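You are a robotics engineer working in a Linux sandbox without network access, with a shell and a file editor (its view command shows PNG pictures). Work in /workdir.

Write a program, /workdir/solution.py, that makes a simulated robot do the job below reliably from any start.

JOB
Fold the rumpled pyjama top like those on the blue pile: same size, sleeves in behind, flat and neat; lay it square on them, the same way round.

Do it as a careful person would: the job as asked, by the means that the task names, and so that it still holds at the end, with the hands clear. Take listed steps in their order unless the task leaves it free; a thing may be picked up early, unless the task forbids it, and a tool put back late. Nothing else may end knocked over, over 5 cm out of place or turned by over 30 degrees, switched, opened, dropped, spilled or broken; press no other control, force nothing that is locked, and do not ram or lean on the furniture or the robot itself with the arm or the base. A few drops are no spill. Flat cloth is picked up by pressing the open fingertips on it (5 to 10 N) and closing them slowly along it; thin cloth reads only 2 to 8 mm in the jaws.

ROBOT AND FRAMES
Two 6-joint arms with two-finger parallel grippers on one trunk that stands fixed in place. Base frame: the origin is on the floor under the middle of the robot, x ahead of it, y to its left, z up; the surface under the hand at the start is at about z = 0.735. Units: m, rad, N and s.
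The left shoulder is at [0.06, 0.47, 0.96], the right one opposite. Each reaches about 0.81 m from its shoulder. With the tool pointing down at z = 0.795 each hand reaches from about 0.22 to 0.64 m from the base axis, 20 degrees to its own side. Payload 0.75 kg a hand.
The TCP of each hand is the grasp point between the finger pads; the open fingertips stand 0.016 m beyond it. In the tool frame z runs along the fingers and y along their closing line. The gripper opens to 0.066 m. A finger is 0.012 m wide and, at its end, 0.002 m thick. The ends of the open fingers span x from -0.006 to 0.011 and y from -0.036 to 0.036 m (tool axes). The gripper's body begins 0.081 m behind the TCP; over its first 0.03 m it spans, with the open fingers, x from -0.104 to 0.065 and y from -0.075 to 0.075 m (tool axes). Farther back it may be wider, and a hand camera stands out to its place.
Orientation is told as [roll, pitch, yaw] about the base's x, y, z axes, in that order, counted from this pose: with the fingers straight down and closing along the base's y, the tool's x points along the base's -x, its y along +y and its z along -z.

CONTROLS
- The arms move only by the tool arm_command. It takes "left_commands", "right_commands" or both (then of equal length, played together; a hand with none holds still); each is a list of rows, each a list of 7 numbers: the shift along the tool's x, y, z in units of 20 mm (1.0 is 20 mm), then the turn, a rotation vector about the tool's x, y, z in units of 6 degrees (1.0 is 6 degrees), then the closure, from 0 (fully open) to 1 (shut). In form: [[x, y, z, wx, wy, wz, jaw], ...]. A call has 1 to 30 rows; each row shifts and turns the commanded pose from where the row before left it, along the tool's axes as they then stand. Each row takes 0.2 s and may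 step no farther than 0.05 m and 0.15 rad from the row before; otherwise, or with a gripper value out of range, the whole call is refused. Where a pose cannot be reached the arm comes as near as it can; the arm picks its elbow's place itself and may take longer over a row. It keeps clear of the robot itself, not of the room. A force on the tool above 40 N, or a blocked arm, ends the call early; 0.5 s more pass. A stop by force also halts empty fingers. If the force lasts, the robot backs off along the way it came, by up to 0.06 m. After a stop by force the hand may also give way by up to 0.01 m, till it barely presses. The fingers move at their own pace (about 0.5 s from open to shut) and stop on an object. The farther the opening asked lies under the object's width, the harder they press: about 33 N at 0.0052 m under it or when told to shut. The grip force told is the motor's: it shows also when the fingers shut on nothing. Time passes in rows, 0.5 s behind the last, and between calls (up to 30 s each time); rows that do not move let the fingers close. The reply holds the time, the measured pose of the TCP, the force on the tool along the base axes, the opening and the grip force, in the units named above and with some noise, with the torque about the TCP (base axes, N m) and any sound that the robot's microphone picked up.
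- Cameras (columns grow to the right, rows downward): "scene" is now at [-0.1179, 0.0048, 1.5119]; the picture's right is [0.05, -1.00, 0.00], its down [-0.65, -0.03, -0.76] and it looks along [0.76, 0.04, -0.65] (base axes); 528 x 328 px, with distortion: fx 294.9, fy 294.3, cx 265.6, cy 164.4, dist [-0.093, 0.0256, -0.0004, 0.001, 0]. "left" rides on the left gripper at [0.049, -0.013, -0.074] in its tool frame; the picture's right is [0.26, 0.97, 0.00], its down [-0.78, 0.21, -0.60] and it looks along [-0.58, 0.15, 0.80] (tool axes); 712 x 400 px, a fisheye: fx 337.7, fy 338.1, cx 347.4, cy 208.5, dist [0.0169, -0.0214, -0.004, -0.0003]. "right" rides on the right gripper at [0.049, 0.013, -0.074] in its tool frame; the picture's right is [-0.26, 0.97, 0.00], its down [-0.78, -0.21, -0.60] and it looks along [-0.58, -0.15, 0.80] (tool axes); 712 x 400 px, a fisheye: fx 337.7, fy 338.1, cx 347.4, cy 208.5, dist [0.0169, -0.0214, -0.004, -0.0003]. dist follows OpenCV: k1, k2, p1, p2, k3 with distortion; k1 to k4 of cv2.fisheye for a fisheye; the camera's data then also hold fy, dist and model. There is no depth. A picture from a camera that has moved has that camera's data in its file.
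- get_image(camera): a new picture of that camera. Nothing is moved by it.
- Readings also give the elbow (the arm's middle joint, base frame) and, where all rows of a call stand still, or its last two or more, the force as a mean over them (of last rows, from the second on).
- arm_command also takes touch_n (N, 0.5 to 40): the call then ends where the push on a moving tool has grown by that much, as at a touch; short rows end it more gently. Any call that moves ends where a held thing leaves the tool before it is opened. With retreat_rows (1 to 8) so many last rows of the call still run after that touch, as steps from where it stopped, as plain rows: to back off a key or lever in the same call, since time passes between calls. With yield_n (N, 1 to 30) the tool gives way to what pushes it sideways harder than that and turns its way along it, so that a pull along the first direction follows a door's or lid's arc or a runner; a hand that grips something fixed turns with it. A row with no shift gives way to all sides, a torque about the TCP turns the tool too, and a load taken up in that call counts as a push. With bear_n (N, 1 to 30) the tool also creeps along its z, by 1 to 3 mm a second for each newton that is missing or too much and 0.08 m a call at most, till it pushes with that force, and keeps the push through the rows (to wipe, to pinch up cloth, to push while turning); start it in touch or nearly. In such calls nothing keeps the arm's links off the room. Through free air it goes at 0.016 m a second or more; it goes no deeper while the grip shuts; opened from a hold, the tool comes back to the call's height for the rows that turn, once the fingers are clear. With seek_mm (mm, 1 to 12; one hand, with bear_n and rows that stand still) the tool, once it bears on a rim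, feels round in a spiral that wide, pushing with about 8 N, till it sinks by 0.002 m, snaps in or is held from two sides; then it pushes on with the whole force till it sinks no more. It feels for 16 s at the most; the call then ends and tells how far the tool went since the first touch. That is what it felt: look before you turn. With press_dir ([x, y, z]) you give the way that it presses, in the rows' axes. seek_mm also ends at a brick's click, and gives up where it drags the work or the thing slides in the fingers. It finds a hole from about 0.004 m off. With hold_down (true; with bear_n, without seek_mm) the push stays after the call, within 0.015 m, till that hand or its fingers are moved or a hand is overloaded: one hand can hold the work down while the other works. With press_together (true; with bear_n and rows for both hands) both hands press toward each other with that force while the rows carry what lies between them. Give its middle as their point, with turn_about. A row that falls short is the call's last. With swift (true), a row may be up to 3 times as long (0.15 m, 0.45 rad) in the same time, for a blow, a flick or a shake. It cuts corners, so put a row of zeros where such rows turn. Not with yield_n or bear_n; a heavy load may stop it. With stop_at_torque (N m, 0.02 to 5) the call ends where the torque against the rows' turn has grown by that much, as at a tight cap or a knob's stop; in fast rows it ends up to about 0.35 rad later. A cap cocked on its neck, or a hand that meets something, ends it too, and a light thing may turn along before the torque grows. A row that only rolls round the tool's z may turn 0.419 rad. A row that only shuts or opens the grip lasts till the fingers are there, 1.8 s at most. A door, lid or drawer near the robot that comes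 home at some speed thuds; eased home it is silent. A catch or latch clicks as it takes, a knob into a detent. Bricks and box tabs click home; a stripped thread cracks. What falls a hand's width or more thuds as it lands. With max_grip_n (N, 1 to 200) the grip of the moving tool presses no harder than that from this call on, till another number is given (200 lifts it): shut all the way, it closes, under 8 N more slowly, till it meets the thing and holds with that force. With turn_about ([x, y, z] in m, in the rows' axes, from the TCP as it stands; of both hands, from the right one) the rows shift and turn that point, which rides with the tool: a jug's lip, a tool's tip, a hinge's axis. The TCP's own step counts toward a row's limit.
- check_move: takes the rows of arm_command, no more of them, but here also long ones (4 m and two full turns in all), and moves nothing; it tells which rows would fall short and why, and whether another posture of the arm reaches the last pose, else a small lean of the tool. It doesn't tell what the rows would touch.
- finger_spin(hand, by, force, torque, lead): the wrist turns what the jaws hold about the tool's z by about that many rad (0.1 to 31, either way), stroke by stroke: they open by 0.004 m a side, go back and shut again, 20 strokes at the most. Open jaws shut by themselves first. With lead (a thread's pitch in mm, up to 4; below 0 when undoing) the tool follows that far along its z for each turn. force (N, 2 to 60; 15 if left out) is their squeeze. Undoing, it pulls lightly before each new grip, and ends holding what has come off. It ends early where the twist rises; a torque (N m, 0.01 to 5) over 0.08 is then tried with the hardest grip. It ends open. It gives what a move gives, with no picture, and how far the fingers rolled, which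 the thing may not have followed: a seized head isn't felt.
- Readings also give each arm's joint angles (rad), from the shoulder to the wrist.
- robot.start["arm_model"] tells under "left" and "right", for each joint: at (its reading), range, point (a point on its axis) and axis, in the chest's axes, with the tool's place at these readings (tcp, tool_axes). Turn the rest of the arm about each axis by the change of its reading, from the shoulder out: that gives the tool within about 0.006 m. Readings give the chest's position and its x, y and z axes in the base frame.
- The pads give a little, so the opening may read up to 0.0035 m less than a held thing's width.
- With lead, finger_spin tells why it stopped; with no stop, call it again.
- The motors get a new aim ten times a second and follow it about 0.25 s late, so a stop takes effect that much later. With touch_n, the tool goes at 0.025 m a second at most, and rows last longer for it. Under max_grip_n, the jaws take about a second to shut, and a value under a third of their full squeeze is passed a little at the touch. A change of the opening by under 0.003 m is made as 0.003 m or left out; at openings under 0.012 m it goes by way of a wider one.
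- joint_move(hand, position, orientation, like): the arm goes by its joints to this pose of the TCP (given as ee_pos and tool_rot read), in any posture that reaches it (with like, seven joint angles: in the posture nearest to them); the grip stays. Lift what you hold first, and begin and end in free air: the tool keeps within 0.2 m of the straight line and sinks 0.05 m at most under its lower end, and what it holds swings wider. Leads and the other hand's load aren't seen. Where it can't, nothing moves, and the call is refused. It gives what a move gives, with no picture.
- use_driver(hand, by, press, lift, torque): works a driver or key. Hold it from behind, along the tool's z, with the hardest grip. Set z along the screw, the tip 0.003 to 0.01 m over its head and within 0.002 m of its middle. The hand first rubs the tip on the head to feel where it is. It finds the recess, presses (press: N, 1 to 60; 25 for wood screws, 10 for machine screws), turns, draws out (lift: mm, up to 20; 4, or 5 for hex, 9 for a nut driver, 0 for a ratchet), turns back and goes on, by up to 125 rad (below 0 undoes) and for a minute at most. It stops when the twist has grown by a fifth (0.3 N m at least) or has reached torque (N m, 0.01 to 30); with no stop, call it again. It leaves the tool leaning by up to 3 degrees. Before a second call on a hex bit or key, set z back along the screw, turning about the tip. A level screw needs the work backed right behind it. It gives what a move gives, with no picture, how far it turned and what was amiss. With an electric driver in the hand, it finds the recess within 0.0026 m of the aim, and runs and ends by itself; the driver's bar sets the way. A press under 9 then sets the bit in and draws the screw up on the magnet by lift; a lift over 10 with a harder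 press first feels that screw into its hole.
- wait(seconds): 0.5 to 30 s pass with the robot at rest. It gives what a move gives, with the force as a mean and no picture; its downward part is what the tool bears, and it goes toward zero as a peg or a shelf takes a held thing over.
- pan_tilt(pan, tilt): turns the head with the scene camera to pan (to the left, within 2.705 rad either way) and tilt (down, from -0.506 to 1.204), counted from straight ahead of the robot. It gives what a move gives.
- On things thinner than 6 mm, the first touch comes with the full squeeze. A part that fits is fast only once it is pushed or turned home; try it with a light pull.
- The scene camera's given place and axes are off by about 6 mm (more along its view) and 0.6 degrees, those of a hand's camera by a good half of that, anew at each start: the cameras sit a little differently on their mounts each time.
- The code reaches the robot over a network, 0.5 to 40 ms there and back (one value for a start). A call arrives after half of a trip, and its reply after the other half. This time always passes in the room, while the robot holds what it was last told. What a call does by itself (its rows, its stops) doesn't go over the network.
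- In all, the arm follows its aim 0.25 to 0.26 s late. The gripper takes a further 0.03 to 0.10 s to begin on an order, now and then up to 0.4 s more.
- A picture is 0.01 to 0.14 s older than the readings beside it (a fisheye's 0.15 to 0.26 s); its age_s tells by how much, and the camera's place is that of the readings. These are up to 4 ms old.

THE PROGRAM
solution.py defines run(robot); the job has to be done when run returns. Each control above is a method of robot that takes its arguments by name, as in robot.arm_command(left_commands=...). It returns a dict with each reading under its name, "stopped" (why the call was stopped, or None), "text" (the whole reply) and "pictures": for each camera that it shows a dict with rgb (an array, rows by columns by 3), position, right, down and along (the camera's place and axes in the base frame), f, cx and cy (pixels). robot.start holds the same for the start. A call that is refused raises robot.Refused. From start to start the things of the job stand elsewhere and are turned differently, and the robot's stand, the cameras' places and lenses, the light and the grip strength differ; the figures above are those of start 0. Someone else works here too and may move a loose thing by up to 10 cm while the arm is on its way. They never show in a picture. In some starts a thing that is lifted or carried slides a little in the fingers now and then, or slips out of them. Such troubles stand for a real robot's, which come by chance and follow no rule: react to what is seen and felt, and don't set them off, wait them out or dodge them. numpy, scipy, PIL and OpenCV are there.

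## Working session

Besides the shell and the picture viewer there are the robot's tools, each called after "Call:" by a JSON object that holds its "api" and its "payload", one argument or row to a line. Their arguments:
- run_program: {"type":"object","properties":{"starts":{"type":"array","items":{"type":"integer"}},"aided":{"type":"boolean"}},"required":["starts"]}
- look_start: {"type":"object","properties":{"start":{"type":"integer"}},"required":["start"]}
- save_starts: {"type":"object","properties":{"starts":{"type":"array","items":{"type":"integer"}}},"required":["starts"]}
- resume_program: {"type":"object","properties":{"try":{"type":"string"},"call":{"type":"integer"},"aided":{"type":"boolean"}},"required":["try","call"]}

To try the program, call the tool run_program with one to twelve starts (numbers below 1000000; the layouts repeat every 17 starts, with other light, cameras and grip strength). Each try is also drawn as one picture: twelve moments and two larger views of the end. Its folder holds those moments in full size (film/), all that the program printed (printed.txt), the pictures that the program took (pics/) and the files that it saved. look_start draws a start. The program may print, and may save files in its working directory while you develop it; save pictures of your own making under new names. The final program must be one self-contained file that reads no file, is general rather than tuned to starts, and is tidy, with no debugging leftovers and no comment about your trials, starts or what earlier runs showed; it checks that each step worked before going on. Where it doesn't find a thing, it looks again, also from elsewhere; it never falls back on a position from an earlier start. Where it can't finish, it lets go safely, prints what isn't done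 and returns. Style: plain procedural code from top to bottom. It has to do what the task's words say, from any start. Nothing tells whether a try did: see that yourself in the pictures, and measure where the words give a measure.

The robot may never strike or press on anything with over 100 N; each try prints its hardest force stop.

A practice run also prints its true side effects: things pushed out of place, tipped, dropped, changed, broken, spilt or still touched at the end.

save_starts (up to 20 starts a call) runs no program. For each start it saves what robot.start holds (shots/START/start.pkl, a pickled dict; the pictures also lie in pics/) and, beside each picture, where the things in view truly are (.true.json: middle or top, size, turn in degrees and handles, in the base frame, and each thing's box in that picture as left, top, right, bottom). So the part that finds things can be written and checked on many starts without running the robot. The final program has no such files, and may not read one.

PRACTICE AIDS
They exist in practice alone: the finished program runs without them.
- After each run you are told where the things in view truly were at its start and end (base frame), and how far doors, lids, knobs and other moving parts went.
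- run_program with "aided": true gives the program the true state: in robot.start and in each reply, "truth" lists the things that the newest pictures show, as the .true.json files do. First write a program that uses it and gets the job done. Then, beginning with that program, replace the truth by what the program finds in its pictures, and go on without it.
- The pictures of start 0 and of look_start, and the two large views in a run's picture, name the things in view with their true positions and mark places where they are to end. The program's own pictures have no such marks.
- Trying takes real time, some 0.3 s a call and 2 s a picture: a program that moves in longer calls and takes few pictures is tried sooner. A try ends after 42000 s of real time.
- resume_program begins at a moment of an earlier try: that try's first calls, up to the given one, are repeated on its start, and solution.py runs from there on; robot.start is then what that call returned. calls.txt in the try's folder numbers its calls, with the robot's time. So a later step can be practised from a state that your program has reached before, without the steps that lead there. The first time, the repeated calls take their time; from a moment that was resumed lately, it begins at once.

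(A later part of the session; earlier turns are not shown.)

```bash
cd /workdir/dev; cat p2_table.py p2_zfit.py
```

```text
# ---------------------------------------------------------------- the table and the pile

PILE_SIZE = np.array([0.229, 0.189])    # along and across a folded top
PILE_TOP = TABLE_Z + 0.042
THICKNESS = 0.013                       # of the freshly folded top


def pile_top():
    return PILE_TOP + THICKNESS * state["stacked"]


def table_picture(pan=0.1):
    turn_head(pan, 0.85)
    return picture("scene")


def cloth_map(pic, z):
    """Where the plane at height z looks blue, prints and creases included."""
    points = map_points(z)
    blue = sample(pic, blueness(pic), points)
    sure = ndimage.binary_opening(blue > 0.72, np.ones((3, 3))) & (MAP_XY[..., 0] > state.get("edge", 0.0) - 0.03)
    mask = ndimage.binary_dilation(sure, iterations=6, mask=blue > 0.52)
    holes, count = ndimage.label(ndimage.binary_fill_holes(mask) & ~mask)
    small = np.bincount(holes.ravel()) < 0.007 / CELL ** 2
    return mask | (small[holes] & (holes > 0)), blue


def print_map(mask, blue):
    """The pale print within the cloth."""
    return ndimage.binary_erosion(mask, iterations=5) & (blue < 0.62)


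def find_front_edge(pic):
    red, _, light = (sample(pic, layer, map_points(TABLE_Z))[:, 140:330] for layer in hues(pic))
    bare = (np.abs(red - state["cast"]["scene"][0]) < 0.2) & (light > 0.5 * np.median(light))
    return MAP_X[np.argmax(bare.mean(axis=1) > 0.5)]


def box_coordinates(centre, angle, points=MAP_XY):
    offset = points - centre
    return offset @ direction(angle), offset @ direction(angle + np.pi / 2)


def beyond_folded_top(along, across):
    return np.maximum(np.abs(along) - PILE_SIZE[0] / 2, np.abs(across) - PILE_SIZE[1] / 2)


def find_pile(pic, near=None):
    """Middle of the pile's top and the heading of its collar: a blue rectangle with the print on one half."""
    mask, blue = cloth_map(pic, pile_top())
    layers = [layer[::2, ::2].astype(np.float32) for layer in (mask, print_map(mask, blue))]
    grid = np.stack(np.meshgrid(*[np.arange(-45, 46) * 2 * CELL] * 2, indexing="ij"), axis=-1)
    best = (-np.inf,)
    angles, allowed = np.radians(np.arange(0, 360, 5)), 1.0
    if near:
        angles = near["angle"] + np.radians(np.arange(-30, 31, 1.5))
        allowed = np.linalg.norm(MAP_XY[::2, ::2] - near["centre"], axis=-1) < 0.12
    for angle in angles:
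        along, across = box_coordinates(0.0, angle, grid)
        outside = beyond_folded_top(along, across)
        rim, band = (outside < 0) & (outside > -0.025), (outside > 0.008) & (outside < 0.03)
        spot = np.abs(along + 0.05) + np.abs(across) < 0.05
        kernels = rim / rim.sum() - band / band.sum(), spot / spot.sum()
        score = allowed * sum(cv2.filter2D(layer, -1, kernel.astype(np.float32), borderType=cv2.BORDER_CONSTANT)
                              for layer, kernel in zip(layers, kernels))
        row, column = np.unravel_index(score.argmax(), score.shape)
        best = max(best, (score.max(), MAP_X[2 * row], MAP_Y[2 * column], wrap(angle)))
    return {"score": best[0], "centre": np.array(best[1:3]), "angle": best[3]}


def pile_shadow(pic, pile, z, margin):
    """The part of the plane at height z that the pile hides from the camera."""
    hidden = np.zeros(MAP_XY.shape[:2], bool)
    eye = pic["position"]
    for level in np.linspace(TABLE_Z, pile_top(), 4):
        seen = eye[:2] + (MAP_XY - eye[:2]) * (eye[2] - level) / (eye[2] - z)
        hidden |= beyond_folded_top(*box_coordinates(pile["centre"], pile["angle"], seen)) < margin
    return hidden


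def find_right_limit(pic):
    """The left end of the small things that stand to the right: they differ sharply from their surroundings."""
    light = np.clip(sample(pic, hues(pic)[2], map_points(TABLE_Z)), 0, 255).astype(np.uint8)
    around = cv2.medianBlur(light, 21).astype(float)
    busy = ndimage.uniform_filter((np.abs(light - around) > 0.2 * around).astype(float), 7) > 0.3
    busy &= ~ndimage.binary_dilation(cloth_map(pic, TABLE_Z)[0], iterations=12)
    busy &= (np.abs(MAP_XY[..., 0] - state["edge"] - 0.22) < 0.2) & (MAP_XY[..., 1] < 0)
    return max(MAP_XY[busy][:, 1], default=MAP_Y[0])


def locate_pile(pic):
    """Look for the pile near its last place, then anywhere; True if it was found."""
    for near in (state["pile"], None):
        pile = find_pile(pic, near)
        note('pile', pile)
        if pile["score"] > 0.8:
            state["pile"] = pile
            return True
    return False


def survey(thickness=0.004):
    """With the hands out of the way, look at the table: the picture, the outline of the loose top and its print."""
    park()
    z = TABLE_Z + 0.001 + thickness / 2
    for pan in (0.1, 0.4, -0.2):
        pic = table_picture(pan)
        first = remounted(state.setdefault("first_picture", pic), state["mount"])
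        state["edge"] = max(find_front_edge(first), CHEST_FRONT)
        if not locate_pile(pic) and not state["pile"]:
            continue
        mask, blue = cloth_map(pic, TABLE_Z + thickness)
        mask &= cloth_map(pic, TABLE_Z + 0.002)[0]
        hidden = pile_shadow(pic, state["pile"], z, 0.012)
        mask = largest(ndimage.binary_opening(mask & ~hidden, np.ones((3, 3))))
        if state["stacked"] or mask.sum() * CELL ** 2 > 0.008:
            corners = PILE_SIZE / 2 * [[1, 1], [1, -1], [-1, 1], [-1, -1]] @ direction(np.pi / 2 - state["pile"]["angle"])
            state["lane"] = (find_right_limit(first), state["pile"]["centre"][1] + corners.min())
            return {"pic": pic, "mask": mask, "print": print_map(mask, blue), "hidden": hidden, "z": z}
    return None


# ---------------------------------------------------------------- the shape of the top

LENGTH, BODY, FOLD_LINE = 0.42, 0.155, 0.088      # BODY and FOLD_LINE are counted from the middle
COLLAR_RIGHT = -np.pi / 2
NEAR, FAR = -1, 1       # the sides of a top whose collar points to the right
PRINT_SPOT = (0.0, -0.152)
# One half of the outline, as (to the left, toward the collar) from the nape, with the name of the stretch before it.
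OPEN_SHAPE = [((0.0, 0.0), ""), ((0.03, 0.002), "neck"), ((0.05, 0.012), "neck"), ((0.065, 0.0), "neck"),
              ((0.145, -0.036), "shoulder"), ((0.245, -0.098), "sleeve"), ((0.193, -0.178), "sleeve"),
              ((BODY, -0.165), "sleeve"), ((BODY, -LENGTH), "side"), ((0.0, -LENGTH), "hem")]
STRIP_SHAPE = OPEN_SHAPE[:4] + [((FOLD_LINE, -0.014), "shoulder"), ((FOLD_LINE, -LENGTH), "side"), ((0.0, -LENGTH), "hem")]


def on_top(fit, points):
    """Table positions of points given as (to the left, toward the collar) from the nape."""
    axes = np.stack([direction(fit["angle"] + np.pi / 2), direction(fit["angle"])])
    return fit["nape"] + (np.asarray(points) * fit["scale"]) @ axes


def in_top(fit, points):
    along, across = box_coordinates(fit["nape"], fit["angle"], points)
    return np.stack([across, along], axis=-1) / fit["scale"]


def lookup(layer, points):
    cells = (np.asarray(points) - MAP_XY[0, 0]) / CELL
    return ndimage.map_coordinates(np.asarray(layer, float), np.moveaxis(cells, -1, 0), order=1, mode="nearest")


def depth_in(mask):
    """The distance from the outline: above 0 inside, below 0 outside."""
    return CELL * ndimage.gaussian_filter(ndimage.distance_transform_edt(mask) - ndimage.distance_transform_edt(~mask), 1)


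def half_shape(side, folded):
    return STRIP_SHAPE if side in folded else OPEN_SHAPE


def outline_samples(folded):
    """Points along the outline of a top with these sides folded in, their outward normals and their (name, side)."""
    points, normals, names = [], [], []
    for side in (1, -1):
        shape = half_shape(side, folded)
        for (start, _), (end, name) in zip(shape, shape[1:]):
            edge = np.subtract(end, start)
            count = int(np.ceil(np.linalg.norm(edge) / 0.008))
            for share in (np.arange(count) + 0.5) / count:
                points.append((start + share * edge) * [side, 1])
                normals.append(unit([-edge[1], edge[0]]) * [side, 1])
                names.append((name, side))
    return np.array(points), np.array(normals), names


def rough_fits(mask, folded, angles):
    """The best place of the shape for each angle, as (score, angle, nape)."""
    polygon = [(side * a, b + 0.2) for side in (1, -1) for (a, b), _ in half_shape(side, folded)[::side]]
    image, step = mask[::2, ::2].astype(np.float32), 2 * CELL
    for angle in angles:
        corners = on_top({"nape": 0.0, "angle": angle, "scale": 1.0}, polygon) / step + 75
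        inside = cv2.fillPoly(np.zeros((151, 151), np.uint8), [np.round(corners[:, ::-1]).astype(np.int32)], 1)
        depth = ndimage.distance_transform_edt(inside) - ndimage.distance_transform_edt(1 - inside)
        kernel = np.clip(depth / 2, -1, 1) * np.clip(2 - np.abs(depth) / 3, 0, 1) + 0.3 * inside
        score = cv2.filter2D(image, -1, kernel.astype(np.float32), borderType=cv2.BORDER_CONSTANT)
        row, column = np.unravel_index(score.argmax(), score.shape)
        yield score.max(), angle, MAP_XY[2 * row, 2 * column] + 0.2 * direction(angle)


def fit_top(mask, folded=(), near_angle=None):
    """Where the top lies, and for each (name, side) how much of that stretch of its outline shows."""
    angles = np.radians(np.arange(0, 360, 5)) if near_angle is None else near_angle + np.radians(np.arange(-30, 31, 5))
    depth = depth_in(mask)
    points, normals, names = outline_samples(folded)

    def as_fit(values):
        return {"nape": values[:2], "angle": values[2], "scale": 1 + [0.02, 0.06] * np.tanh(values[3:])}

    def showing(values, tolerance):
        inner, rim, outer = (lookup(depth, on_top(as_fit(values), points + way * normals)) for way in (-0.008, 0, 0.008))
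        return (np.abs(rim) < tolerance) & (inner - outer > 0.009)

    fits = []
    for _, angle, nape in sorted(rough_fits(mask, folded, angles), key=lambda fit: -fit[0])[:6]:
        values = np.array([*nape, angle, 0.0, 0.0])
        for tolerance in (0.02, 0.012, 0.008):
            rim = points[showing(values, tolerance)]
            values = optimize.least_squares(
                lambda v: np.hstack([lookup(depth, on_top(as_fit(v), rim)) / 0.004, 2 * v[3:]]),
                values, loss="soft_l1", x_scale=[0.01, 0.01, 0.05, 1, 1], max_nfev=15).x
        shown = showing(values, np.array([0.022 if name == "side" else 0.013 for name, _ in names]))
        parts = {part: np.mean([seen for seen, name in zip(shown, names) if name == part]) for part in set(names)}
        fits.append(dict(as_fit(values), score=showing(values, 0.008).mean(), shows=parts))
    return max(fits, key=lambda fit: fit["score"])


def way_out(mask, inner, angle):
    """How far it is from a spot on the cloth to its outline, along a heading."""
    along, across = box_coordinates(inner, angle, MAP_XY[mask])
    return np.median([np.max(along[np.abs(across - way) < 0.003], initial=-0.1) for way in np.linspace(-0.012, 0.012, 5)])


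def tip_of(mask, way, radius=0.035):
    """The cloth's farthest point in a direction, and the middle of the cloth around that point."""
    cloth = MAP_XY[mask]
    tip = cloth[np.argmax(cloth @ way)]
    return tip, cloth[np.linalg.norm(cloth - tip, axis=1) < radius].mean(axis=0)


def face_up(view, fit):
    near = np.linalg.norm(in_top(fit, MAP_XY[view["print"]]) - PRINT_SPOT, axis=1) < 0.05
    return near.sum() * CELL ** 2 > 0.0004
```

```bash
cd /workdir/dev; cat p3_air.py p4_pinch.py
```

```text
# ---------------------------------------------------------------- shaking out the heap

REACHING = tilted(1.25)


def hang_pose(hand, z):
    return np.array([0.4, 0.05 if hand == "left" else -0.1, z]), tilted(1.4)


def ready_pose(hand, z):
    return np.array([0.38, SIDE[hand] * 0.16, z]), tilted(1.1), 0.0


def grab(hand, spot, z):
    """Shut the fingers on loose cloth with their tips at this height and lift it a little; True if they hold it."""
    point = at(spot, z + FINGERTIP[2])
    angles = within_reach(hand, point + 0.05 * UP, tilted(0.0))[1]
    follow({hand: (point + 0.13 * UP, angles)}, {hand: (point + 0.03 * UP, angles)}, {hand: (point, angles)})
    set_jaws([hand], 0.35, 0.7, 1.0)
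    rise([hand], 0.15)
    if not holding(hand):
        set_jaws([hand], 0.0)
    return holding(hand)


def pick_heap():
    """Take a shallow hold in the middle of whatever lies there; the hand that has it, or None."""
    for height in (0.027, 0.01, 0.001):
        view = survey(0.006 + height)
        if view is None:
            continue
        depth = ndimage.distance_transform_edt(view["mask"])
        spot = MAP_XY[np.unravel_index(depth.argmax(), depth.shape)]
        hand = "left" if np.linalg.norm(spot - SHOULDER["left"][:2]) < 0.7 or spot[1] > 0 else "right"
        if grab(hand, spot, TABLE_Z + height):
            follow({hand: hang_pose(hand, 1.4), OTHER[hand]: ready_pose(OTHER[hand], 1.12)})
            return hand
    return None


def before_pile(pic, points, margin):
    """Which points the camera sees with the pile behind them."""
    eye, pile = pic["position"], state["pile"]
    behind = eye[:2] + (points - eye)[..., :2] * (eye[2] - PILE_TOP) / np.maximum(eye[2] - points[..., 2:], 0.001)
    return beyond_folded_top(*box_coordinates(pile["centre"], pile["angle"], behind)) < margin


def lowest_in_scene(holder):
    """Roughly where the lower end of what hangs from the hand is; None if nothing shows."""
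    turn_head(0.0, 0.52)
    pic = picture("scene")
    drop, aside = np.meshgrid(np.arange(0, 0.66, 0.002), np.arange(-0.14, 0.14, 0.002), indexing="ij")
    grid = measured(holder)[0] + np.dstack([np.zeros(drop.shape), aside, -drop])
    blue = ndimage.binary_closing(sample(pic, cloth_pixels(pic), grid) > 0.5, iterations=4)
    labels, _ = ndimage.label(blue & ~before_pile(pic, grid, 0.06))
    upper = labels[20:80]
    if not upper.any():
        return None
    cloth = labels == np.bincount(upper[upper > 0]).argmax()
    last = np.flatnonzero(cloth.any(axis=1))[-1]
    return at(grid[last - 3:last + 1][cloth[last - 3:last + 1]].mean(axis=0), grid[last, 0, 2])


def lowest_from_hand(hand, tip, back, under, width, height):
    """Point the fingers at the tip, or so far under it; the camera's place, and the lowest cloth in a window there."""
    point = tip
    for _ in range(3):
        point = tip - under * UP - back * tool_axes(hand, *within_reach(hand, point, REACHING))[:, 2]
    follow({hand: (at(point, max(point[2], 0.86)), REACHING, 0.0)}, rest=1)
    pic = picture(hand)
    up, across = np.meshgrid(np.arange(-height, height, 0.001), np.arange(-width, width, 0.001), indexing="ij")
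    grid = tip + up[..., None] * UP + across[..., None] * np.cross(UP, unit((tip - pic["position"]) * [1, 1, 0]))
    red, green, light = hues(pic)
    red, green = red - state["cast"][hand][0], green - state["cast"][hand][1]
    blue = ndimage.binary_opening((red > 0.42) & (green > 0.36 * red) & (light > 11), np.ones((5, 5)))
    labels, _ = ndimage.label((sample(pic, blue, grid) > 0.5) & ~before_pile(pic, grid, 0.13))
    cloth = (np.bincount(labels.ravel()) > 60)[labels] & (labels > 0)
    if not cloth.any():
        return pic["position"], None
    first = np.argmax(cloth.any(axis=1))
    low = cloth & (up < up[first, 0] + 0.012)
    labels, _ = ndimage.label(low)
    end = grid[labels == labels[first].max()]
    return pic["position"], at(end.mean(axis=0), grid[first, 0, 2])


def find_lowest(holder):
    """The lowest tip of what hangs from the holder, as the free hand sees it from above, from below and from close by."""
    hand, tip = OTHER[holder], lowest_in_scene(holder)
    if tip is None or not holding(holder):
        return None
    for _ in range(4):
        upper, seen = lowest_from_hand(hand, tip, 0.13, -0.005, 0.13, 0.1)
        level, tip = tip[2], tip + 0.1 * UP if seen is None else seen
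        if abs(tip[2] - level) < 0.025:
            break
    else:
        return None
    lower, seen = lowest_from_hand(hand, tip, 0.1, 0.06, 0.035, 0.055)
    if seen is not None:
        share = np.linalg.lstsq(np.column_stack([tip - upper, lower - seen]), lower - upper, rcond=None)[0][0]
        tip = upper + np.clip(share, 0.6, 1.55) * (tip - upper)
    seen = lowest_from_hand(hand, tip, 0.05, 0.01, 0.025, 0.03)[1]
    return tip if seen is None else seen


def hands_apart():
    return np.linalg.norm(measured("left")[0] - measured("right")[0])


def take_lowest(holder):
    """With the free hand, take the lowest tip of what hangs from the holder; the length between them, or None."""
    hand = OTHER[holder]
    for depth, beyond in ((0.024, -0.006), (0.03, -0.02), (0.036, 0.006)):
        state["reading"] = state["robot"].wait(seconds=1.0)
        tip = find_lowest(holder)
        if tip is None:
            return None
        grip = tip + depth * UP + beyond * measured(hand)[1][:, 2]
        take_bearings([hand])
        follow({hand: (grip - (depth + 0.016) * UP, REACHING)}, {hand: (grip, REACHING)}, step=0.03)
        settle([hand])
        set_jaws([hand], 1.0)
        if holding(hand):
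            return hands_apart()
        follow({hand: (grip - 0.05 * UP, REACHING, 0.0)}, {hand: ready_pose(hand, grip[2] - 0.03)})
    return None


def abreast(x, y, z, gap, tilt):
    """Both hands side by side, gap apart."""
    return {hand: (np.array([x, y + SIDE[hand] * gap / 2, z]), tilted(tilt)) for hand in HANDS}


def hand_over(giver, length):
    """Let go with one hand, so that the cloth swings down clear of the other and then hangs from it."""
    taker = OTHER[giver]
    follow(abreast(0.43, 0.0, 1.3, 0.85 * length, 1.3))
    set_jaws([giver], 0.0)
    follow({giver: (place(giver) + [-0.04, SIDE[giver] * 0.08, 0.0], angles_of(giver))},
           {giver: ready_pose(giver, 1.08), taker: hang_pose(taker, 1.5)})
    return taker


def sleeve_hand():
    """Which hand has a sleeve, if the top hangs flat between that sleeve and the opposite corner of the hem."""
    turn_head(0.0, 0.52)
    pic = picture("scene")
    held = {hand: measured(hand)[0] for hand in HANDS}
    middle = (held["left"] + held["right"]) / 2
    drop, y = MAP_XY[..., 0] - 0.3, MAP_XY[..., 1]
    plane = np.dstack([np.full(y.shape, middle[0] + 0.02), y, middle[2] - drop])
    mask = ndimage.binary_fill_holes(sample(pic, cloth_pixels(pic), plane) > 0.5)
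    fit = fit_top(largest(mask & (drop < 0.38) & (y < held["left"][1]) & (y > held["right"][1])))
    note('hanging', fit['score'], fit['nape'], np.degrees(fit['angle']))
    hand = "left" if fit["nape"][1] > middle[1] else "right"
    return hand if fit["score"] > 0.27 and abs(wrap(fit["angle"] - SIDE[hand] * np.pi / 4)) < 0.3 else None


def let_go(back=0.0):
    """Open both hands, draw the fingers back along their length and rise."""
    set_jaws(HANDS, 0.5)
    if back:
        follow({hand: (place(hand) - back * measured(hand)[1][:, 2], angles_of(hand)) for hand in HANDS}, step=0.025)
    rise(HANDS, 0.09 - back)


def lay_diagonally(gap):
    """Draw the stretched top onto the table toward the robot, with the hem to the left and the sleeve to the right."""
    right, left = state["lane"]
    sleeve = np.array([max(state["edge"] - 0.04, CHEST_FRONT), right + 0.01])
    slant = np.arcsin(np.clip((left - 0.02 - sleeve[1]) / gap, 0.7, 0.86))
    ends = {"left": sleeve + gap * direction(slant), "right": sleeve}
    follow(*[{hand: (at(end + way * direction(slant - np.pi / 2), TABLE_Z + height), tilted(tilt)) for hand, end in ends.items()}
             for way, height, tilt in ((0.32, 0.35, 1.1), (0.05, 0.075, 0.35), (0.0, 0.045, 0.0))])
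    let_go()


def put_down():
    """Lower whatever the hands hold onto the free part of the table and let go."""
    holders = [hand for hand in HANDS if holding(hand)]
    if holders:
        poses = abreast(state["edge"] + 0.17, np.mean(state["lane"]), TABLE_Z + 0.1,
                        min(hands_apart(), 0.3) * (len(holders) - 1), 0.5)
        follow({hand: (at(pose[0], max(place(hand)[2], 1.1)), tilted(0.9)) if hand in holders else parked(hand)
                for hand, pose in poses.items()}, {hand: poses[hand] for hand in holders})
        set_jaws(holders, 0.0)
        rise(holders, 0.12)


def spread_heap():
    """Hang the top from its lowest tips in turn till it is held across its diagonal, and lay it down so."""
    holder = pick_heap()
    for _ in range(5 if holder else 0):
        length = take_lowest(holder)
        if length is None:
            break
        if length > 0.38:
            follow(abreast(0.5, -0.04, 1.22, min(length + 0.06, 0.495), 1.2), rest=2)
            if not all(holding(hand) for hand in HANDS):
                break
            sleeve = sleeve_hand() if hands_apart() > 0.425 else None
            if sleeve == "right":
                lay_diagonally(hands_apart() + 0.012)
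                return True
            if sleeve == "left":        # the wrong way round: leave the hem on top for the left hand to find
                hand_over("left", length)
                break
        holder = hand_over(holder, length)
    put_down()
    return False


# ---------------------------------------------------------------- pinching cloth off the table

WIGGLE = 0.0012         # a row that only shuts the grip would wait for the fingers
PRESS_DRIFT = 0.003     # the soft arm gives way outward when it presses
APART = 0.12            # the lean that makes room for two hands close together
TWO_LAYERS, BOTH_HALVES = 0.0022, 0.0048    # the least that these read in the jaws, pinched into a ridge


def tip_pose(hand, spot, height, yaw, lean):
    """The pose that puts the fingertips at this height over the spot, leaning more than asked if it has to."""
    tips, lean = at(spot, TABLE_Z + height), np.array(lean, float)
    point = tips + FINGERTIP[2] * UP
    while (unit(lean) @ direction(arm_heading(hand, tips)) > 0.65 and np.linalg.norm(lean) < 0.75 + 2 * height
           and posture(hand, point, *leaning(hand, tips, yaw, lean)[:2])[0] > WRIST_REACH):
        lean += 0.02 * unit(lean)
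    angles = within_reach(hand, point, leaning(hand, tips, yaw, lean))[1]
    return tips - tool_axes(hand, tips, angles) @ FINGERTIP, angles


def plan_grip(hand, spot, closing, opening, leeway, facing=None, dip=0.0):
    """The most upright grip that closes along a heading, the fingertip on that side lower by the angle `dip`; or None."""
    point, radial = at(spot, TABLE_Z + 0.035), arm_heading(hand, spot)
    facing, least = (radial, 0.0) if facing is None else (facing, APART)
    grips = []
    for miss in np.linspace(-leeway, leeway, 11):
        yaw, out = facing + wrap(2 * (closing + np.pi / 2 - facing)) / 2 + miss, direction(closing + miss)
        for pitch in np.arange(least, 0.75, 0.02) * np.sign(np.cos(yaw - radial)):
            lean = pitch * direction(yaw) - dip * out
            if posture(hand, point, *leaning(hand, point, yaw, lean)[:2])[0] < WRIST_REACH - 0.008:
                grips.append({"spot": np.array(spot), "yaw": yaw, "lean": lean, "out": out, "dip": dip,
                              "opening": opening, "cost": pitch ** 2 + miss ** 2})
                break
    return min(grips, key=lambda grip: grip["cost"], default=None)


def plan_edge_grip(hand, inner, out, opening, leeway, facing=None, dip=0.0):
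    """A grip with one fingertip on the inner spot and the other beyond the cloth's edge, toward the heading `out`."""
    grip = plan_grip(hand, inner + opening / 2 * direction(out), out, opening, leeway, facing, dip)
    return grip and dict(grip, spot=inner + opening / 2 * grip["out"], inner=inner)


def grip_pose(hand, grip, height, shift=0.0):
    return tip_pose(hand, grip["spot"] + shift, height, grip["yaw"], grip["lean"])


def find_again(pic, view, spot, expected=(0.0, 0.0), span=35):
    """How far from its place in the view a picture shows the cloth around a spot (within span mm of the expected)."""
    wide = np.stack(np.meshgrid(*[np.arange(-85 - span, 86 + span) * 0.001] * 2, indexing="ij"), axis=-1)
    near = wide[span:-span, span:-span]
    points = np.dstack([spot + expected + near, np.full(near.shape[:2], view["z"])])
    blue = sample(pic, blueness(pic), points)
    usable = (sample(pic, lit_pixels(pic), points) > 0.9) & (points[..., 0] > state["edge"] + 0.01)
    usable &= lookup(ndimage.binary_dilation(view["hidden"], iterations=8), points[..., :2]) < 0.5
    seen = usable * ((blue > 0.6) * 1.0 - (blue < 0.25)) * np.exp(-(near ** 2).sum(axis=-1) / 0.08 ** 2)
    known = np.clip(lookup(depth_in(view["mask"]), spot + wide) / 0.004, -1, 1)
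    shifts = wide[85:-85, 85:-85]
    score = cv2.matchTemplate(known.astype(np.float32), seen.astype(np.float32), cv2.TM_CCORR)
    score -= 300 * ((shifts / (0.001 * span)) ** 2).sum(axis=-1)
    best = np.unravel_index(score.argmax(), score.shape)
    return expected - shifts[best] if score[best] > 0.75 * np.abs(seen).sum() else None


def hover(grips, view):
    """Bring the hands over their spots and correct these with the hands' own cameras; False if the cloth has moved."""
    follow({hand: (*grip_pose(hand, grip, 0.13), closure(grip["opening"])) for hand, grip in grips.items()},
           {hand: grip_pose(hand, grip, 0.045) for hand, grip in grips.items()}, rest=1)
    for hand, grip in grips.items():
        grip["offset"] = find_again(picture(hand), view, grip["spot"])
        if grip["offset"] is None:
            return False
        add_sighting(view["pic"], at(grip["spot"], view["z"]), at(grip["spot"] + grip["offset"], view["z"]))
        grip["spot"] = grip["spot"] + grip["offset"]
    take_bearings(grips)
    return True


def press_and_close(grips, z):
    """Set the open fingertips down on cloth at height z, press and close them slowly."""
    short = {hand: -PRESS_DRIFT * direction(arm_heading(hand, grip["spot"])) for hand, grip in grips.items()}
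    follow(*[{hand: (*grip_pose(hand, grip, z - TABLE_Z + height, short[hand]), closure(grip["opening"]))
              for hand, grip in grips.items()} for height in (0.028, -0.001)], step=0.016)
    shares = [1.0] * 5 + [0.86, 0.72, 0.58, 0.44, 0.3, 0.0]
    paths = {hand: [(place(hand) + WIGGLE * measured(hand)[1][:, 0] * (share < 1 and row % 2)
                     - (1 - share) * grip["opening"] / 2 * grip["dip"] * UP, angles_of(hand), closure(share * grip["opening"]))
                    for row, share in enumerate(shares)] for hand, grip in grips.items()}
    down = unit(sum(-measured(hand)[1][2] for hand in grips))
    if not play(paths, bear_n=7.0, press_dir=[float(v) for v in down]):
        set_jaws(grips, 1.0)


def pinch(grips, view, wanted=TWO_LAYERS, needed=0.0006):
    """Pinch the cloth with both hands, once more where less than wanted is caught; rise again if it is less than needed."""
    if None not in grips.values() and hover(grips, view):
        press_and_close(grips, view["z"])
        lacking = {hand: grip for hand, grip in grips.items() if not holding(hand, wanted)}
        if lacking:
            follow({hand: (place(hand) + 0.003 * UP, angles_of(hand), closure(0.015)) for hand in lacking})
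            press_and_close(lacking, view["z"])
        if all(holding(hand, needed) for hand in HANDS):
            for hand, grip in grips.items():
                grip["spot"] = (measured(hand)[0] + measured(hand)[1] @ FINGERTIP)[:2]
            return True
    let_go()
    return False


def wipe_off(ways):
    """Open the leading finger away from the held ends and draw the other over them, which lays them out; then rise."""
    def pose(hand, ahead, up, opening):
        point, angles = within_reach(hand, place(hand) + at(ahead * ways[hand], up), angles_of(hand))
        slope = abs(tool_axes(hand, point, angles)[2, 1])
        return point + slope * (opening - 0.02) / 2 * UP, angles, closure(opening)
    follow(*[{hand: pose(hand, *step) for hand in ways}
             for step in ((0.002, 0.0, 0.02), (0.004, 0.0, 0.022), (0.026, 0.002, 0.05), (0.066, 0.012, 0.05))], step=0.014)
    rise(ways, 0.08)
```

```bash
cd /workdir/dev; cat p5_fold.py p6_pile.py
```

```text
# ---------------------------------------------------------------- folding

HEM_SHORT = 0.01        # of the nape, where the hem is laid
HEM_INSET, SHOULDER_INSET = 0.026, 0.042
SIDE_INSET = 0.022
STRIP_WIDTH = {"left": 0.168, "right": 0.176}      # at the hem, which is to lie hidden, and at the sleeves
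OPENING = 0.05


def inside_corner(mask, start, end, aside, from_end, from_side):
    """The spot that lies so far within the cloth's outline toward the headings `end` and `aside`."""
    spot = start + (way_out(mask, start, aside) - from_side) * direction(aside)
    return spot + (way_out(mask, spot, end) - from_end) * direction(end)


def fold_line_grips(view, fit):
    """Grips at both ends of the far fold line; where the hem is not spread, its far corner serves for that end."""
    mask, across = view["mask"], fit["angle"] + np.pi / 2
    grips = {"right": plan_grip("right", on_top(fit, (FOLD_LINE, -SHOULDER_INSET)), across, OPENING, 1.5)}
    if fit["shows"]["hem", FAR] > 0.6:
        spot = inside_corner(mask, on_top(fit, (0.08, 0.04 - LENGTH)), fit["angle"] + np.pi, across, HEM_INSET, BODY - STRIP_WIDTH["left"] / 2)
        grips["left"] = plan_grip("left", spot, across, OPENING, 1.5)
    else:
        corner = on_top(fit, (BODY, -LENGTH))
        tip, inner = tip_of(mask & (np.linalg.norm(MAP_XY - corner, axis=-1) < 0.09), unit(corner - fit["nape"]), 0.05)
        grips["left"] = plan_edge_grip("left", tip + 0.032 * unit(inner - tip), heading(tip - inner), 0.042, 1.5)
    return grips


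def crosswise_hold(grips):
    """A function for the poses that stretch a pinched line across the free part of the table."""
    gap = np.linalg.norm(grips["left"]["spot"] - grips["right"]["spot"]) + 0.016
    hem_y = min(state["lane"][1] - 0.036, 0.14)
    front, ys = max(state["edge"] - 0.017, CHEST_FRONT), {"left": hem_y, "right": hem_y - gap}
    course = heading(grips["left"]["spot"] - grips["right"]["spot"]) - np.pi / 2
    yaws = {hand: grip["yaw"] - course for hand, grip in grips.items()}

    def hold(way, height, pitch):
        return {hand: tip_pose(hand, (front + way, ys[hand]), height, yaws[hand], (pitch, 0.0)) for hand in HANDS}
    return hold


def turn_over(view, fit):
    """Lift the top by one fold line and draw it onto the table: it lies turned over, with that side folded onto it."""
    grips = fold_line_grips(view, fit)
    if not pinch(grips, view):
        return False
    hold = crosswise_hold(grips)
    follow({hand: grip_pose(hand, grip, 0.1) for hand, grip in grips.items()}, hold(0.27, 0.46, 0.9), rest=2)
    if not all(holding(hand) for hand in HANDS):
        put_down()
        return True
    note_view()
    follow(hold(0.42, 0.37, 1.1), hold(0.33, 0.25, 0.9), hold(0.095, 0.045, 0.42), hold(0.045, 0.018, 0.3))
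    let_go()
    return True


def fold_side(view, fit):
    """Fold the open side over the back, by its sleeve and its corner of the hem."""
    mask, out = view["mask"], fit["angle"] + np.pi / 2
    outward = direction(out)
    hem = inside_corner(mask, on_top(fit, (0.1, 0.03 - LENGTH)), fit["angle"] + np.pi, out, 0.02, 0.038)
    sleeve = on_top(fit, (0.18, -0.116))
    sleeve += (way_out(mask, sleeve, out) - 0.032) * outward
    grips = {"left": plan_edge_grip("left", hem, out, OPENING, 0.6), "right": plan_edge_grip("right", sleeve, out - 0.25, OPENING, 0.6)}
    radius = {hand: way_out(mask, spot, out + np.pi) - STRIP_WIDTH[hand] + 0.002 * SIDE[hand]
              for hand, spot in zip(HANDS, (hem, sleeve))}
    note('radius', radius)
    if not pinch(grips, view):
        return False

    def over(share, rise, height, lean):
        return {hand: tip_pose(hand, grip["spot"] - share * (2 * radius[hand] + 0.02) * outward, rise * (radius[hand] + 0.025) + height,
                               grip["yaw"] - 2 * lean * wrap(heading(grip["out"]) - out), (1 - lean) * grip["lean"] + 0.5 * lean * outward)
                for hand, grip in grips.items()}
    follow(over(0.05, 0.45, 0.035, 0.0), over(0.45, 0.7, 0.03, 0.4), over(0.8, 0.3, 0.025, 0.9), over(1.0, 0.0, 0.02, 1.0), step=0.025)
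    settle(HANDS)
    note_view(HANDS)
    let_go(0.05)
    return True


def fold_hem_over(view, fit):
    """Lift the hem by its corners, which draws the collar within reach, and lay it on the shoulders."""
    mask, along, end = view["mask"], direction(fit["angle"]), fit["angle"] + np.pi
    middle, grips, depths = on_top(fit, (0.0, 0.04 - LENGTH)), {}, {"left": 0.038, "right": 0.029}
    for hand, slant, from_side in (("left", 0.0, SIDE_INSET), ("right", 0.78, 0.036)):
        inner = inside_corner(mask, middle, end, end - SIDE[hand] * np.pi / 2, depths[hand], from_side)
        grips[hand] = plan_edge_grip(hand, inner, end + slant, OPENING, 0.5, dip=0.1)
    if not pinch(grips, view):
        return False

    def hold(spots, way, height, share):
        poses, lean = {}, {"left": 0.25, "right": 0.65 - 0.3 * share}       # the lean keeps the hands apart
        for hand, grip in grips.items():
            spot = spots[hand] + way * along
            yaw = grip["yaw"] - 2 * share * wrap(heading(grip["out"]) - end)
            poses[hand] = tip_pose(hand, spot, height, yaw, (1 - share) * grip["lean"] + share * lean[hand] * direction(arm_heading(hand, spot)))
        return poses
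    starts = {hand: grip["inner"] + grip["offset"] for hand, grip in grips.items()}
    follow(hold(starts, -0.02, 0.1, 0.2), hold(starts, -0.06, 0.215, 0.4), hold(starts, 0.07, 0.14, 0.6), step=0.035, rest=1)
    drawn = find_again(dict(view["pic"], rgb=picture("scene")["rgb"]), view, fit["nape"] - 0.02 * along, -0.145 * along, 70)
    if drawn is None:
        drawn = -0.145 * along
    hem_middle = in_top(fit, middle + (way_out(mask, middle, end - np.pi / 2) - way_out(mask, middle, end + np.pi / 2)) / 2 * direction(end - np.pi / 2))[0]
    offset = np.mean([grip["offset"] for grip in grips.values()], axis=0)
    goals = {hand: on_top(fit, (in_top(fit, grip["inner"])[0] - hem_middle + 0.006 * SIDE[hand], -HEM_SHORT - depths[hand])) + drawn + offset
             for hand, grip in grips.items()}
    note('drawn', drawn, goals)
    take_bearings(HANDS)
    follow(hold(goals, -0.03, 0.09, 0.9), hold(goals, 0.003, 0.05, 1.0), hold(goals, 0.003, 0.027, 1.0), step=0.03)
    settle(HANDS)
    note_view(HANDS)
    wipe_off({"left": along, "right": direction(fit["angle"] - 0.5)})
    return True


# ---------------------------------------------------------------- onto the pile

HALF_LENGTH = 0.209     # of the folded top if its hem lies on the nape
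PRINT_BACK = 0.05       # from the middle of a folded top to its print


def find_packet(mask, near_angle):
    """The rectangle around the folded top: its middle, its heading, its size and how well the top fills it."""
    cloth = MAP_XY[mask]
    boxes = []
    for angle in near_angle + np.radians(np.arange(-40, 41)):
        ends = np.percentile(np.stack(box_coordinates(0.0, angle, cloth)), [1, 99], axis=1)
        size = (ends[1] - ends[0]) / 0.98
        middle = ends.mean(axis=0) @ np.stack([direction(angle), direction(angle + np.pi / 2)])
        boxes.append({"centre": middle, "angle": angle, "size": size, "fill": len(cloth) * CELL ** 2 / size.prod()})
    return max(boxes, key=lambda box: box["fill"])


def print_centre(pic, box, z):
    """The middle of the pale print on a folded top that lies at height z; None if it doesn't show."""
    near = box["centre"] - PRINT_BACK * direction(box["angle"])
    grid = np.stack(np.meshgrid(*[np.arange(-100, 101) * 0.001] * 2, indexing="ij"), axis=-1)
    points = np.dstack([near + grid, np.full(grid.shape[:2], z)])
    blue, light = sample(pic, blueness(pic), points), sample(pic, hues(pic)[2], points)
    if (blue > 0.7).mean() < 0.2:
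        return None
    pale = (blue < 0.6) & (light > 1.15 * np.median(light[blue > 0.7]))
    labels, _ = ndimage.label(pale)
    pale &= ~np.isin(labels, np.hstack([labels[0], labels[-1], labels[:, 0], labels[:, -1]]))
    if pale.sum() < 700:
        return None
    corners = cv2.minAreaRect(np.argwhere(largest(ndimage.binary_closing(pale, iterations=4))).astype(np.float32))
    return near + (np.array(corners[0]) - 100) * 0.001


def still_there(box, z):
    """Whether a folded top still lies where it was seen, as far as the arm leaves it in view."""
    pic = picture("scene")
    along, across = box_coordinates(box["centre"], box["angle"])
    rim = (np.abs(beyond_folded_top(along, across) + 0.027) < 0.007) & (np.hypot(along + PRINT_BACK, across) > 0.065)
    rim &= sample(pic, lit_pixels(pic), map_points(z)) > 0.9
    bare = sample(pic, blueness(pic), map_points(z))[rim] < 0.25
    note('bare', bare.sum(), len(bare))
    return bare.sum() <= 0.12 * len(bare)


def out_of_place(box, goal, distance, angle):
    return np.linalg.norm(box["centre"] - goal["centre"]) > distance or abs(wrap(box["angle"] - goal["angle"])) > angle


def slide(hand, box, top, goal):
    """Press the open fingertips on the middle of a flat thing and move it over the table; False if it has gone."""
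    spot, turn = box["centre"], wrap(goal["angle"] - box["angle"])
    way = goal["centre"] - spot + 0.016 * unit(goal["centre"] - spot)       # the hand and the thing lag behind
    turn += 0.1 * np.tanh(turn / 0.1)
    yaw = (arm_heading(hand, spot) + arm_heading(hand, spot + way) - turn) / 2

    def pose(share, height):
        return (*tip_pose(hand, spot + share * way, top - TABLE_Z + height, yaw + share * turn, (0.0, 0.0)), 0.0)
    follow({hand: pose(0.0, 0.1)}, {hand: pose(0.0, 0.012)})
    found = still_there(box, top)
    if found:
        count = int(max(np.linalg.norm(way) / 0.02, abs(turn) / 0.09)) + 1
        shares = np.append(np.zeros(5), np.linspace(0, 1, min(count + 1, 25)))
        play({hand: [pose(share, 0.012) for share in shares]}, bear_n=14.0)
    rise([hand], 0.11)
    return found


def slide_pile(goal):
    moved = slide("left", state["pile"], pile_top(), goal)
    if moved:
        state["home"] = state["home"] or state["pile"]
        state["pile"] = goal
    return moved


def return_pile():
    """Slide the pile back to where it stood; True if it is seen there."""
    for _ in range(4):
        park()
        seen = locate_pile(table_picture())
        if not state["home"] or not out_of_place(state["pile"], state["home"], 0.03, 0.3):
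            state["home"] = None
            return seen
        slide_pile(state["home"])
    park()
    return False


def pile_outline(pic):
    """How far the pile, with what lies on it, reaches from its middle to the left, to the right and toward the collar."""
    pile = state["pile"]
    mask = ndimage.binary_opening(cloth_map(pic, PILE_TOP + THICKNESS / 2)[0], np.ones((3, 3)))
    labels, _ = ndimage.label(mask)
    mask = labels == labels.flat[np.linalg.norm(MAP_XY - pile["centre"], axis=-1).argmin()]
    sides = [[way_out(mask, pile["centre"] + along * direction(pile["angle"]), pile["angle"] + side * np.pi / 2)
              for along in np.linspace(-0.09, 0.09, 7)] for side in (1, -1)]
    end = [way_out(mask, pile["centre"] + across * direction(pile["angle"] + np.pi / 2), pile["angle"])
           for across in np.linspace(-0.075, 0.075, 7)]
    return np.array([*sides, end])


def lay_on_pile(view, packet):
    """Lift the folded top by both corners of its open end and lay it on the pile, its front up."""
    mask, end, grips = view["mask"], packet["angle"], {}
    middle = packet["centre"] + 0.06 * direction(end)
    depth = np.clip(2 * (packet["size"][0] - HALF_LENGTH) + 0.02, 0.044, 0.054)     # as far as to the hem
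    opening = min(depth + 0.014, FULL_OPENING)
    for hand in HANDS:
        inner = inside_corner(mask, middle, end, end - SIDE[hand] * np.pi / 2, depth, SIDE_INSET + 0.004)
        grips[hand] = plan_edge_grip(hand, inner, end, opening, 0.3, SIDE[hand] * np.pi / 2, dip=0.26)
    if not pinch(grips, view, BOTH_HALVES, BOTH_HALVES):
        return False
    pile = state["pile"]
    if not still_there(pile, PILE_TOP):
        let_go()
        return False
    note_view(HANDS)
    held = {hand: box_coordinates(packet["centre"], end, grip["inner"]) for hand, grip in grips.items()}
    hanging = packet["size"][0] / 2 + np.mean([along for along, _ in held.values()])

    pivot = pile["centre"] + (hanging - packet["size"][0] / 2) * direction(pile["angle"])

    def over_pile(angle, way, height, upright):
        poses = {}
        for hand, grip in grips.items():
            along, across = held[hand]
            along += packet["size"][0] / 2 - hanging
            spot = (pivot + grip["offset"] + (way + (1 - upright) * along) * direction(angle)
                    - (across - 0.003 * SIDE[hand]) * direction(angle + np.pi / 2))
            poses[hand] = tip_pose(hand, spot, PILE_TOP - TABLE_Z + height + upright * along, grip["yaw"] + wrap(angle - end - np.pi),
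                                   0.03 * direction(arm_heading(hand, spot)) + APART * direction(angle - SIDE[hand] * np.pi / 2))
        return poses
    follow(*[{hand: grip_pose(hand, grip, height, -way * direction(end)) for hand, grip in grips.items()}
             for way, height in ((0.02, 0.08), (0.08, hanging + 0.1))], step=0.035)
    angle, arc = pile["angle"], [(0.005 - hanging, hanging + 0.005, 1.0), (-0.13, 0.145, 0.8), (-0.035, 0.05, 0.2)]
    for attempt in range(3):
        if all(holding(hand) for hand in HANDS):
            follow(*[over_pile(angle, *step) for step in arc[::-1] if attempt],
                   over_pile(angle, 0.01 - hanging, hanging + 0.05, 1.0), step=0.03, rest=2)
        if not all(holding(hand) for hand in HANDS):
            put_down()
            return False
        settle(HANDS)
        note_view()
        follow(*[over_pile(angle, *step) for step in arc], over_pile(angle, -0.006, 0.022, 0.0), step=0.025)
        settle(HANDS)
        left, right = np.maximum(pile_outline(picture("scene")) - state["bare"], 0)[:2, :3].mean(axis=1)
        note('over', left, right)
        if abs(left - right) < 0.013:
            break
        angle += np.clip((left - right) / 0.22, -0.15, 0.15)
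    wipe_off({hand: direction(angle) for hand in HANDS})
    return True


def lies_square():
    """Whether the top on the pile shows its print over the pile's own, and nothing of it sticks out."""
    park()
    pic, pile = table_picture(), state["pile"]
    spot = print_centre(pic, pile, pile_top())
    over = pile_outline(pic) - state["bare"]
    stray = cloth_map(pic, pile_top())[0] & ~pile_shadow(pic, pile, pile_top(), 0.018)
    stray = ndimage.binary_opening(stray, np.ones((3, 3))).sum() * CELL ** 2
    note('square', spot is not None and np.array(box_coordinates(state["print"], pile["angle"], spot)), stray, str(np.round(over * 1000).astype(int).tolist()))
    inspect()
    if spot is None or np.abs(box_coordinates(state["print"], pile["angle"], spot)).max() > 0.02:
        return False
    return stray < 0.0003 and over[:2, 1:].max() < 0.021 and over[:2, 1:6].sum(axis=0).max() < 0.027 and over[2].max() < 0.023


def take_off_pile():
    """Lift a badly laid top off the pile and put it down beside it."""
    for height in (0.007, 0.001):
        if grab("right", state["pile"]["centre"], PILE_TOP + height):
            follow({"right": (at(place("right"), 1.25), tilted(1.0))})
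            put_down()
            state["stacked"] = False
            return True
    return False
```

```bash
cd /workdir/dev; cat p8_begin.py xt.py xr.py xv.py hooks.py x13.py sub.py ev.sh
```

```text
# ---------------------------------------------------------------- the job

def begin(robot):
    state.clear()
    state.update(robot=robot, reading=robot.start, cast={}, aim={}, jaw={hand: 0.0 for hand in HANDS},
                 ways={hand: np.zeros(2) for hand in HANDS}, mount=np.zeros(6), sightings=[], pile=None, home=None, stacked=False)
    for hand in HANDS:
        aim_as_measured(hand)
    for camera, pic in robot.start["pictures"].items():
        learn_table_colour(dict(pic, camera=camera))


def widths_along(view, fit):
    spots = on_top(fit, [(0.0, -way) for way in (0.05, 0.13, 0.21, 0.3, 0.39)])
    return np.array([sum(way_out(view["mask"], spot, fit["angle"] + side * np.pi / 2) for side in (NEAR, FAR)) for spot in spots])


def fold_sides():
    """Turn the spread top over till it lies face down with one side folded in, then fold in the other."""
    turned = False
    for _ in range(7):
        view = survey()
        if view is None:
            return None
        fit = fit_top(view["mask"], (NEAR,) if turned else (), COLLAR_RIGHT + 0.3 * (not turned))
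        tell(fit)
        shows = fit["shows"]
        if shows["shoulder", FAR] < 0.6 or shows["sleeve", FAR] + shows["side", FAR] < 0.9:
            return None
        ready = turned and fit["score"] > 0.72 and fit["scale"][1] > 0.975 and min(shows.values()) > 0.65
        note('ready', ready, 'up', face_up(view, fit))
        if not ready or face_up(view, fit):
            turned = turn_over(view, fit) or turned
        elif fold_side(view, fit):
            return fit["angle"]
    return None


def fold_in_half(angle):
    """Check the strip that the folded sides leave, and fold it in half; the heading of its collar, or None."""
    for _ in range(3):
        view = survey()
        if view is None:
            return None
        fit = fit_top(view["mask"], (NEAR, FAR), angle)
        widths = widths_along(view, fit)
        tell(fit); note('widths', widths)
        if fit["score"] < 0.7 or not 0.155 < widths.min() <= widths.max() < 0.2:
            return None
        if fold_hem_over(view, fit):
            return fit["angle"]
    return None


def stack(angle):
    """Bring the folded top and the pile side by side, where both hands reach them, and lay the one on the other."""
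    for _ in range(8):
        view = survey(0.014)
        if view is None:
            return False
        packet = find_packet(view["mask"], angle)
        if packet["fill"] < 0.88 or (np.abs(packet["size"] - [0.22, 0.184]) > 0.018).any():
            return False
        angle = packet["angle"]
        beside = {"centre": np.array([state["edge"] + 0.18, -0.14]), "angle": np.pi + 0.05}
        close = {"centre": np.array([state["edge"] + 0.135, 0.105]), "angle": 0.0}
        if out_of_place(packet, beside, 0.035, 0.25):
            if slide("right", packet, TABLE_Z + 0.01, beside):
                angle = beside["angle"]
        elif out_of_place(state["pile"], close, 0.035, 0.25):
            slide_pile(close)
        else:
            state["print"], state["bare"] = print_centre(view["pic"], state["pile"], PILE_TOP), pile_outline(view["pic"])
            if state["print"] is not None and lay_on_pile(view, packet):
                state["stacked"] = True
                return True
    return False


def finish(angle):
    return angle is not None and stack(angle) and lies_square()


def run(robot):
    begin(robot)
    done = False
    for attempt in range(V['attempts']):
        if state["stacked"] and not take_off_pile():
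            break
        if state["home"]:
            return_pile()
        angle = fold_sides() if spread_heap() else None
        if angle is not None:
            angle = fold_in_half(angle)
        done = finish(angle)
        if done or state['reading']['t'] > V['time']:
            break
    back = return_pile()
    if not done:
        print("Not done: the top does not lie neatly folded on the pile.")
    if not back:
        print("Not done: the pile is not seen back in its place.")


TRACE = ['pick_heap', 'lowest_from_hand', 'find_lowest', 'take_lowest', 'sleeve_hand', 'spread_heap', 'find_again', 'pinch', 'find_packet', 'turn_over', 'fold_side', 'fold_hem_over', 'lay_on_pile', 'slide', 'return_pile']
def note_view(hands=()):
    picture('scene')
    for h in hands: picture(h)
def tell(fit):
    note('fit', f"{fit['score']:.2f}", fit['nape'], round(np.degrees(fit['angle'])), fit['scale'], ' '.join(f'{k[0][:3]}{k[1]}:{v:.1f}' for k, v in sorted(fit['shows'].items())), 'lane', np.array(state['lane']), 'mount', state['mount'])
import os as _os
def ticket(variants):
    for k in range(100):
        try:
            _os.mkdir(f'/tmp/tickets/{k}'); break
        except FileExistsError: pass
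        except Exception as e:
            print('ticket', e); k = 0; break
    print('variant', k, variants[k % len(variants)])
    return variants[k % len(variants)]
def inspect():
    c = state['pile']['centre']
    p = at(c - 0.13 * direction(arm_heading('left', c)), 0.99)
    follow({'left': (p, tilted(0.0), 0.0)}, rest=1); picture('left')
    park()


def resume(robot, src=None, jaws=(0.0, 0.0)):
    state.clear()
    try:
        state.update(_pickle.load(open(f'/workdir/runs/{src}/state.pkl', 'rb')))
    except Exception as e:
        print('no state', e)
        state.update(cast={}, edge=0.25)
    state.update(robot=robot, reading=robot.start, aim={}, ways={h: np.zeros(2) for h in HANDS}, jaw=dict(zip(HANDS, jaws)))
    state.setdefault('home', None); state.setdefault('stacked', False)
    state.pop('head', None)
    for hand in HANDS:
        aim_as_measured(hand)
    if not state['cast']:
        for c in ('scene',) + HANDS: learn_table_colour(picture(c))
def corners():
    table_picture()
    return np.array(state['truth']['own_corners'])[:, :2]
def away(hands=HANDS):
    follow({h: (place(h) + 0.1 * UP, angles_of(h)) for h in hands}, {h: (np.array([0.36, SIDE[h] * 0.36, 1.02]), tilted(0.2), 0.0) for h in hands})
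def carry(goals, height):
    """fingertips to the spots at that height, keeping the tool's yaw"""
    leg = {}
    for h, spot in goals.items():
        closing = heading(tool_axes(h, *state['aim'][h])[:, 1])
        ang = pinch_angles(h, spot, closing, angles_of(h)[2])
        if ang is None: ang = angles_of(h)
        leg[h] = (over(h, spot, ang, height), ang)
    return leg
V = dict(attempts=6, time=300)


# ======== dev hooks
import time as _time, pickle as _pickle
_LOG = open('log.txt', 'w')
_T0 = _time.time()
np.set_printoptions(precision=3, suppress=True, linewidth=220)
def note(*a):
    print(f"{state['reading']['t']:6.1f} {_time.time()-_T0:5.0f}", *a, file=_LOG, flush=True)
def _short(v):
    if isinstance(v, np.ndarray): return str(v) if v.size < 10 else f'<{v.shape}>'
    if isinstance(v, dict): return '<pic>' if 'rgb' in v else '{' + ', '.join(f'{k}:{_short(x)}' for k, x in v.items()) + '}'
    if isinstance(v, (list, tuple)): return '(' + ', '.join(_short(x) for x in v[:8]) + ')'
    if isinstance(v, (float, np.floating)): return f'{v:.3f}'
    return str(v)
def _trace(name):
    f = globals()[name]
    def g(*a, **k):
        r = f(*a, **k)
        note('<', name, _short(a)[:150], '->', _short(r)[:400])
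        return r
    globals()[name] = g
class _Spy:
    def __init__(self, robot): self.robot, self.start, self.Refused, self.n = robot, robot.start, robot.Refused, 0
    def __getattr__(self, name):
        def call(**k):
            r = getattr(self.robot, name)(**k); self.n += 1
            if name == 'get_image':
                T = [t for t in r.get('truth', []) if 'rumpled py' in t['name']]
                if T: state['truth'] = T[0]
                P = [t for t in r.get('truth', []) if t['name'].startswith('folded py')]
                if P: state['true_pile'] = P
                import glob, os
                last = sorted(glob.glob('pics/*' + k['camera'] + '.png'))[-1:]
                note(f'  #{self.n} pic', [os.path.basename(x)[:-4] for x in last], *([T[0].get('own_corners'), T[0].get('neck'), T[0].get('lies_open')] if T else []), *(['pile'] + [(*t['centre'], t['yaw'] + 90) for t in P] if k['camera'] == 'scene' else []))
            elif name == 'arm_command':
                s = ''
                for h in HANDS:
                    if h + '_commands' in k:
                        p = np.array(r[h + '_ee_pos'])
                        s += f" {h[0]}{p} e{np.round((p - state['aim'][h][0]) * 1000)} F{np.round(r[h + '_contact_force'])} w{r[h + '_width'] * 1000:.1f} q4={r[h + '_joint angles'][4]:.1f}"
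                extra = [l for l in r['text'].split('\n') if not l.startswith(('left_', 'right_', 'chest', 'head', 't:', 'left joints', 'right joints', 'stops so'))]
                state['reading'] = r
                note(f'  #{self.n}', len(next(v for q, v in k.items() if 'commands' in q)), s, *(['!!'] + extra if extra else []))
            return r
        return call
_run = run
def run(robot):
    for n in TRACE: _trace(n)
    try:
        _run(_Spy(robot))
    except Exception:
        import traceback
        note(traceback.format_exc()); print('EXC', traceback.format_exc().splitlines()[-1][:150])
    finally:
        _pickle.dump({k: v for k, v in state.items() if k != 'robot'}, open('state.pkl', 'wb'))


def side_view():
    follow({'right': (np.array([0.43, -0.13, 0.92]), tilted(1.0), 0.0)}, {'right': (np.array([0.43, -0.11, 0.82]), tilted(1.0), 0.0)}, rest=1)
    picture('right')
def run(robot):
    resume(robot, V['src'])
    state.update(stacked=False, pile=dict(centre=np.array([0.38, 0.1]), angle=0.0))
    if not stack(np.pi): return
    follow({'left': parked('left')}); side_view(); picture('scene')
    stroke_collar(0.02)
    picture('right'); park(); lies_square(state['print'])
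    note('outline', pile_outline(picture('scene')))
def sub(f, *pairs):
    f = '/workdir/dev/' + f; s = open(f).read()
    for a, b in pairs:
        assert s.count(a) == 1, (f, s.count(a), a)
        s = s.replace(a, b)
    open(f, 'w').write(s)
def cut(f, a, b, new=''):
    f = '/workdir/dev/' + f; s = open(f).read(); i = s.index(a); j = s.index(b, i) if b else len(s)
    open(f, 'w').write(s[:i] + new + s[j:])
#!/bin/bash
# ev.sh RUN [START...] : events only
r=$(printf %03d $1); shift; ds="$@"; [ -z "$ds" ] && ds=$(ls -d /workdir/runs/${r}_start* | sed 's/.*start//')
for s in $ds; do echo "== $s"; grep -E "< (take_lowest|sleeve_hand|spread_heap|pinch|find_packet|turn_over|fold_|lay_on|slide|return_pile)| fit |ready|widths|square|hanging|!!|Trace|Error|bare|drawn" /workdir/runs/${r}_start$s/log.txt | sed -E 's/^ *([0-9]+)\.[0-9] +[0-9]+/\1/; s/< (\w+) .*-> /\1=/; s/ lane.*//; s/ (hem|nec|sho|sid|sle)-?1:1.0//g; s/#[0-9]+ [0-9]+ .*!!/!!/; s/\[ */[/g; s/  */ /g; s/True/T/g; s/False/F/g; s/np.float64//g; s/take_lowest/tl/; s/\{left.*//' | grep -v -E "pinch=T|(turn_over|fold_side|fold_hem_over|slide|lay_on_pile|spread_heap)=T|sleeve_hand" | cut -c1-${W:-130} | tr '\n' '|'; echo; done
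```

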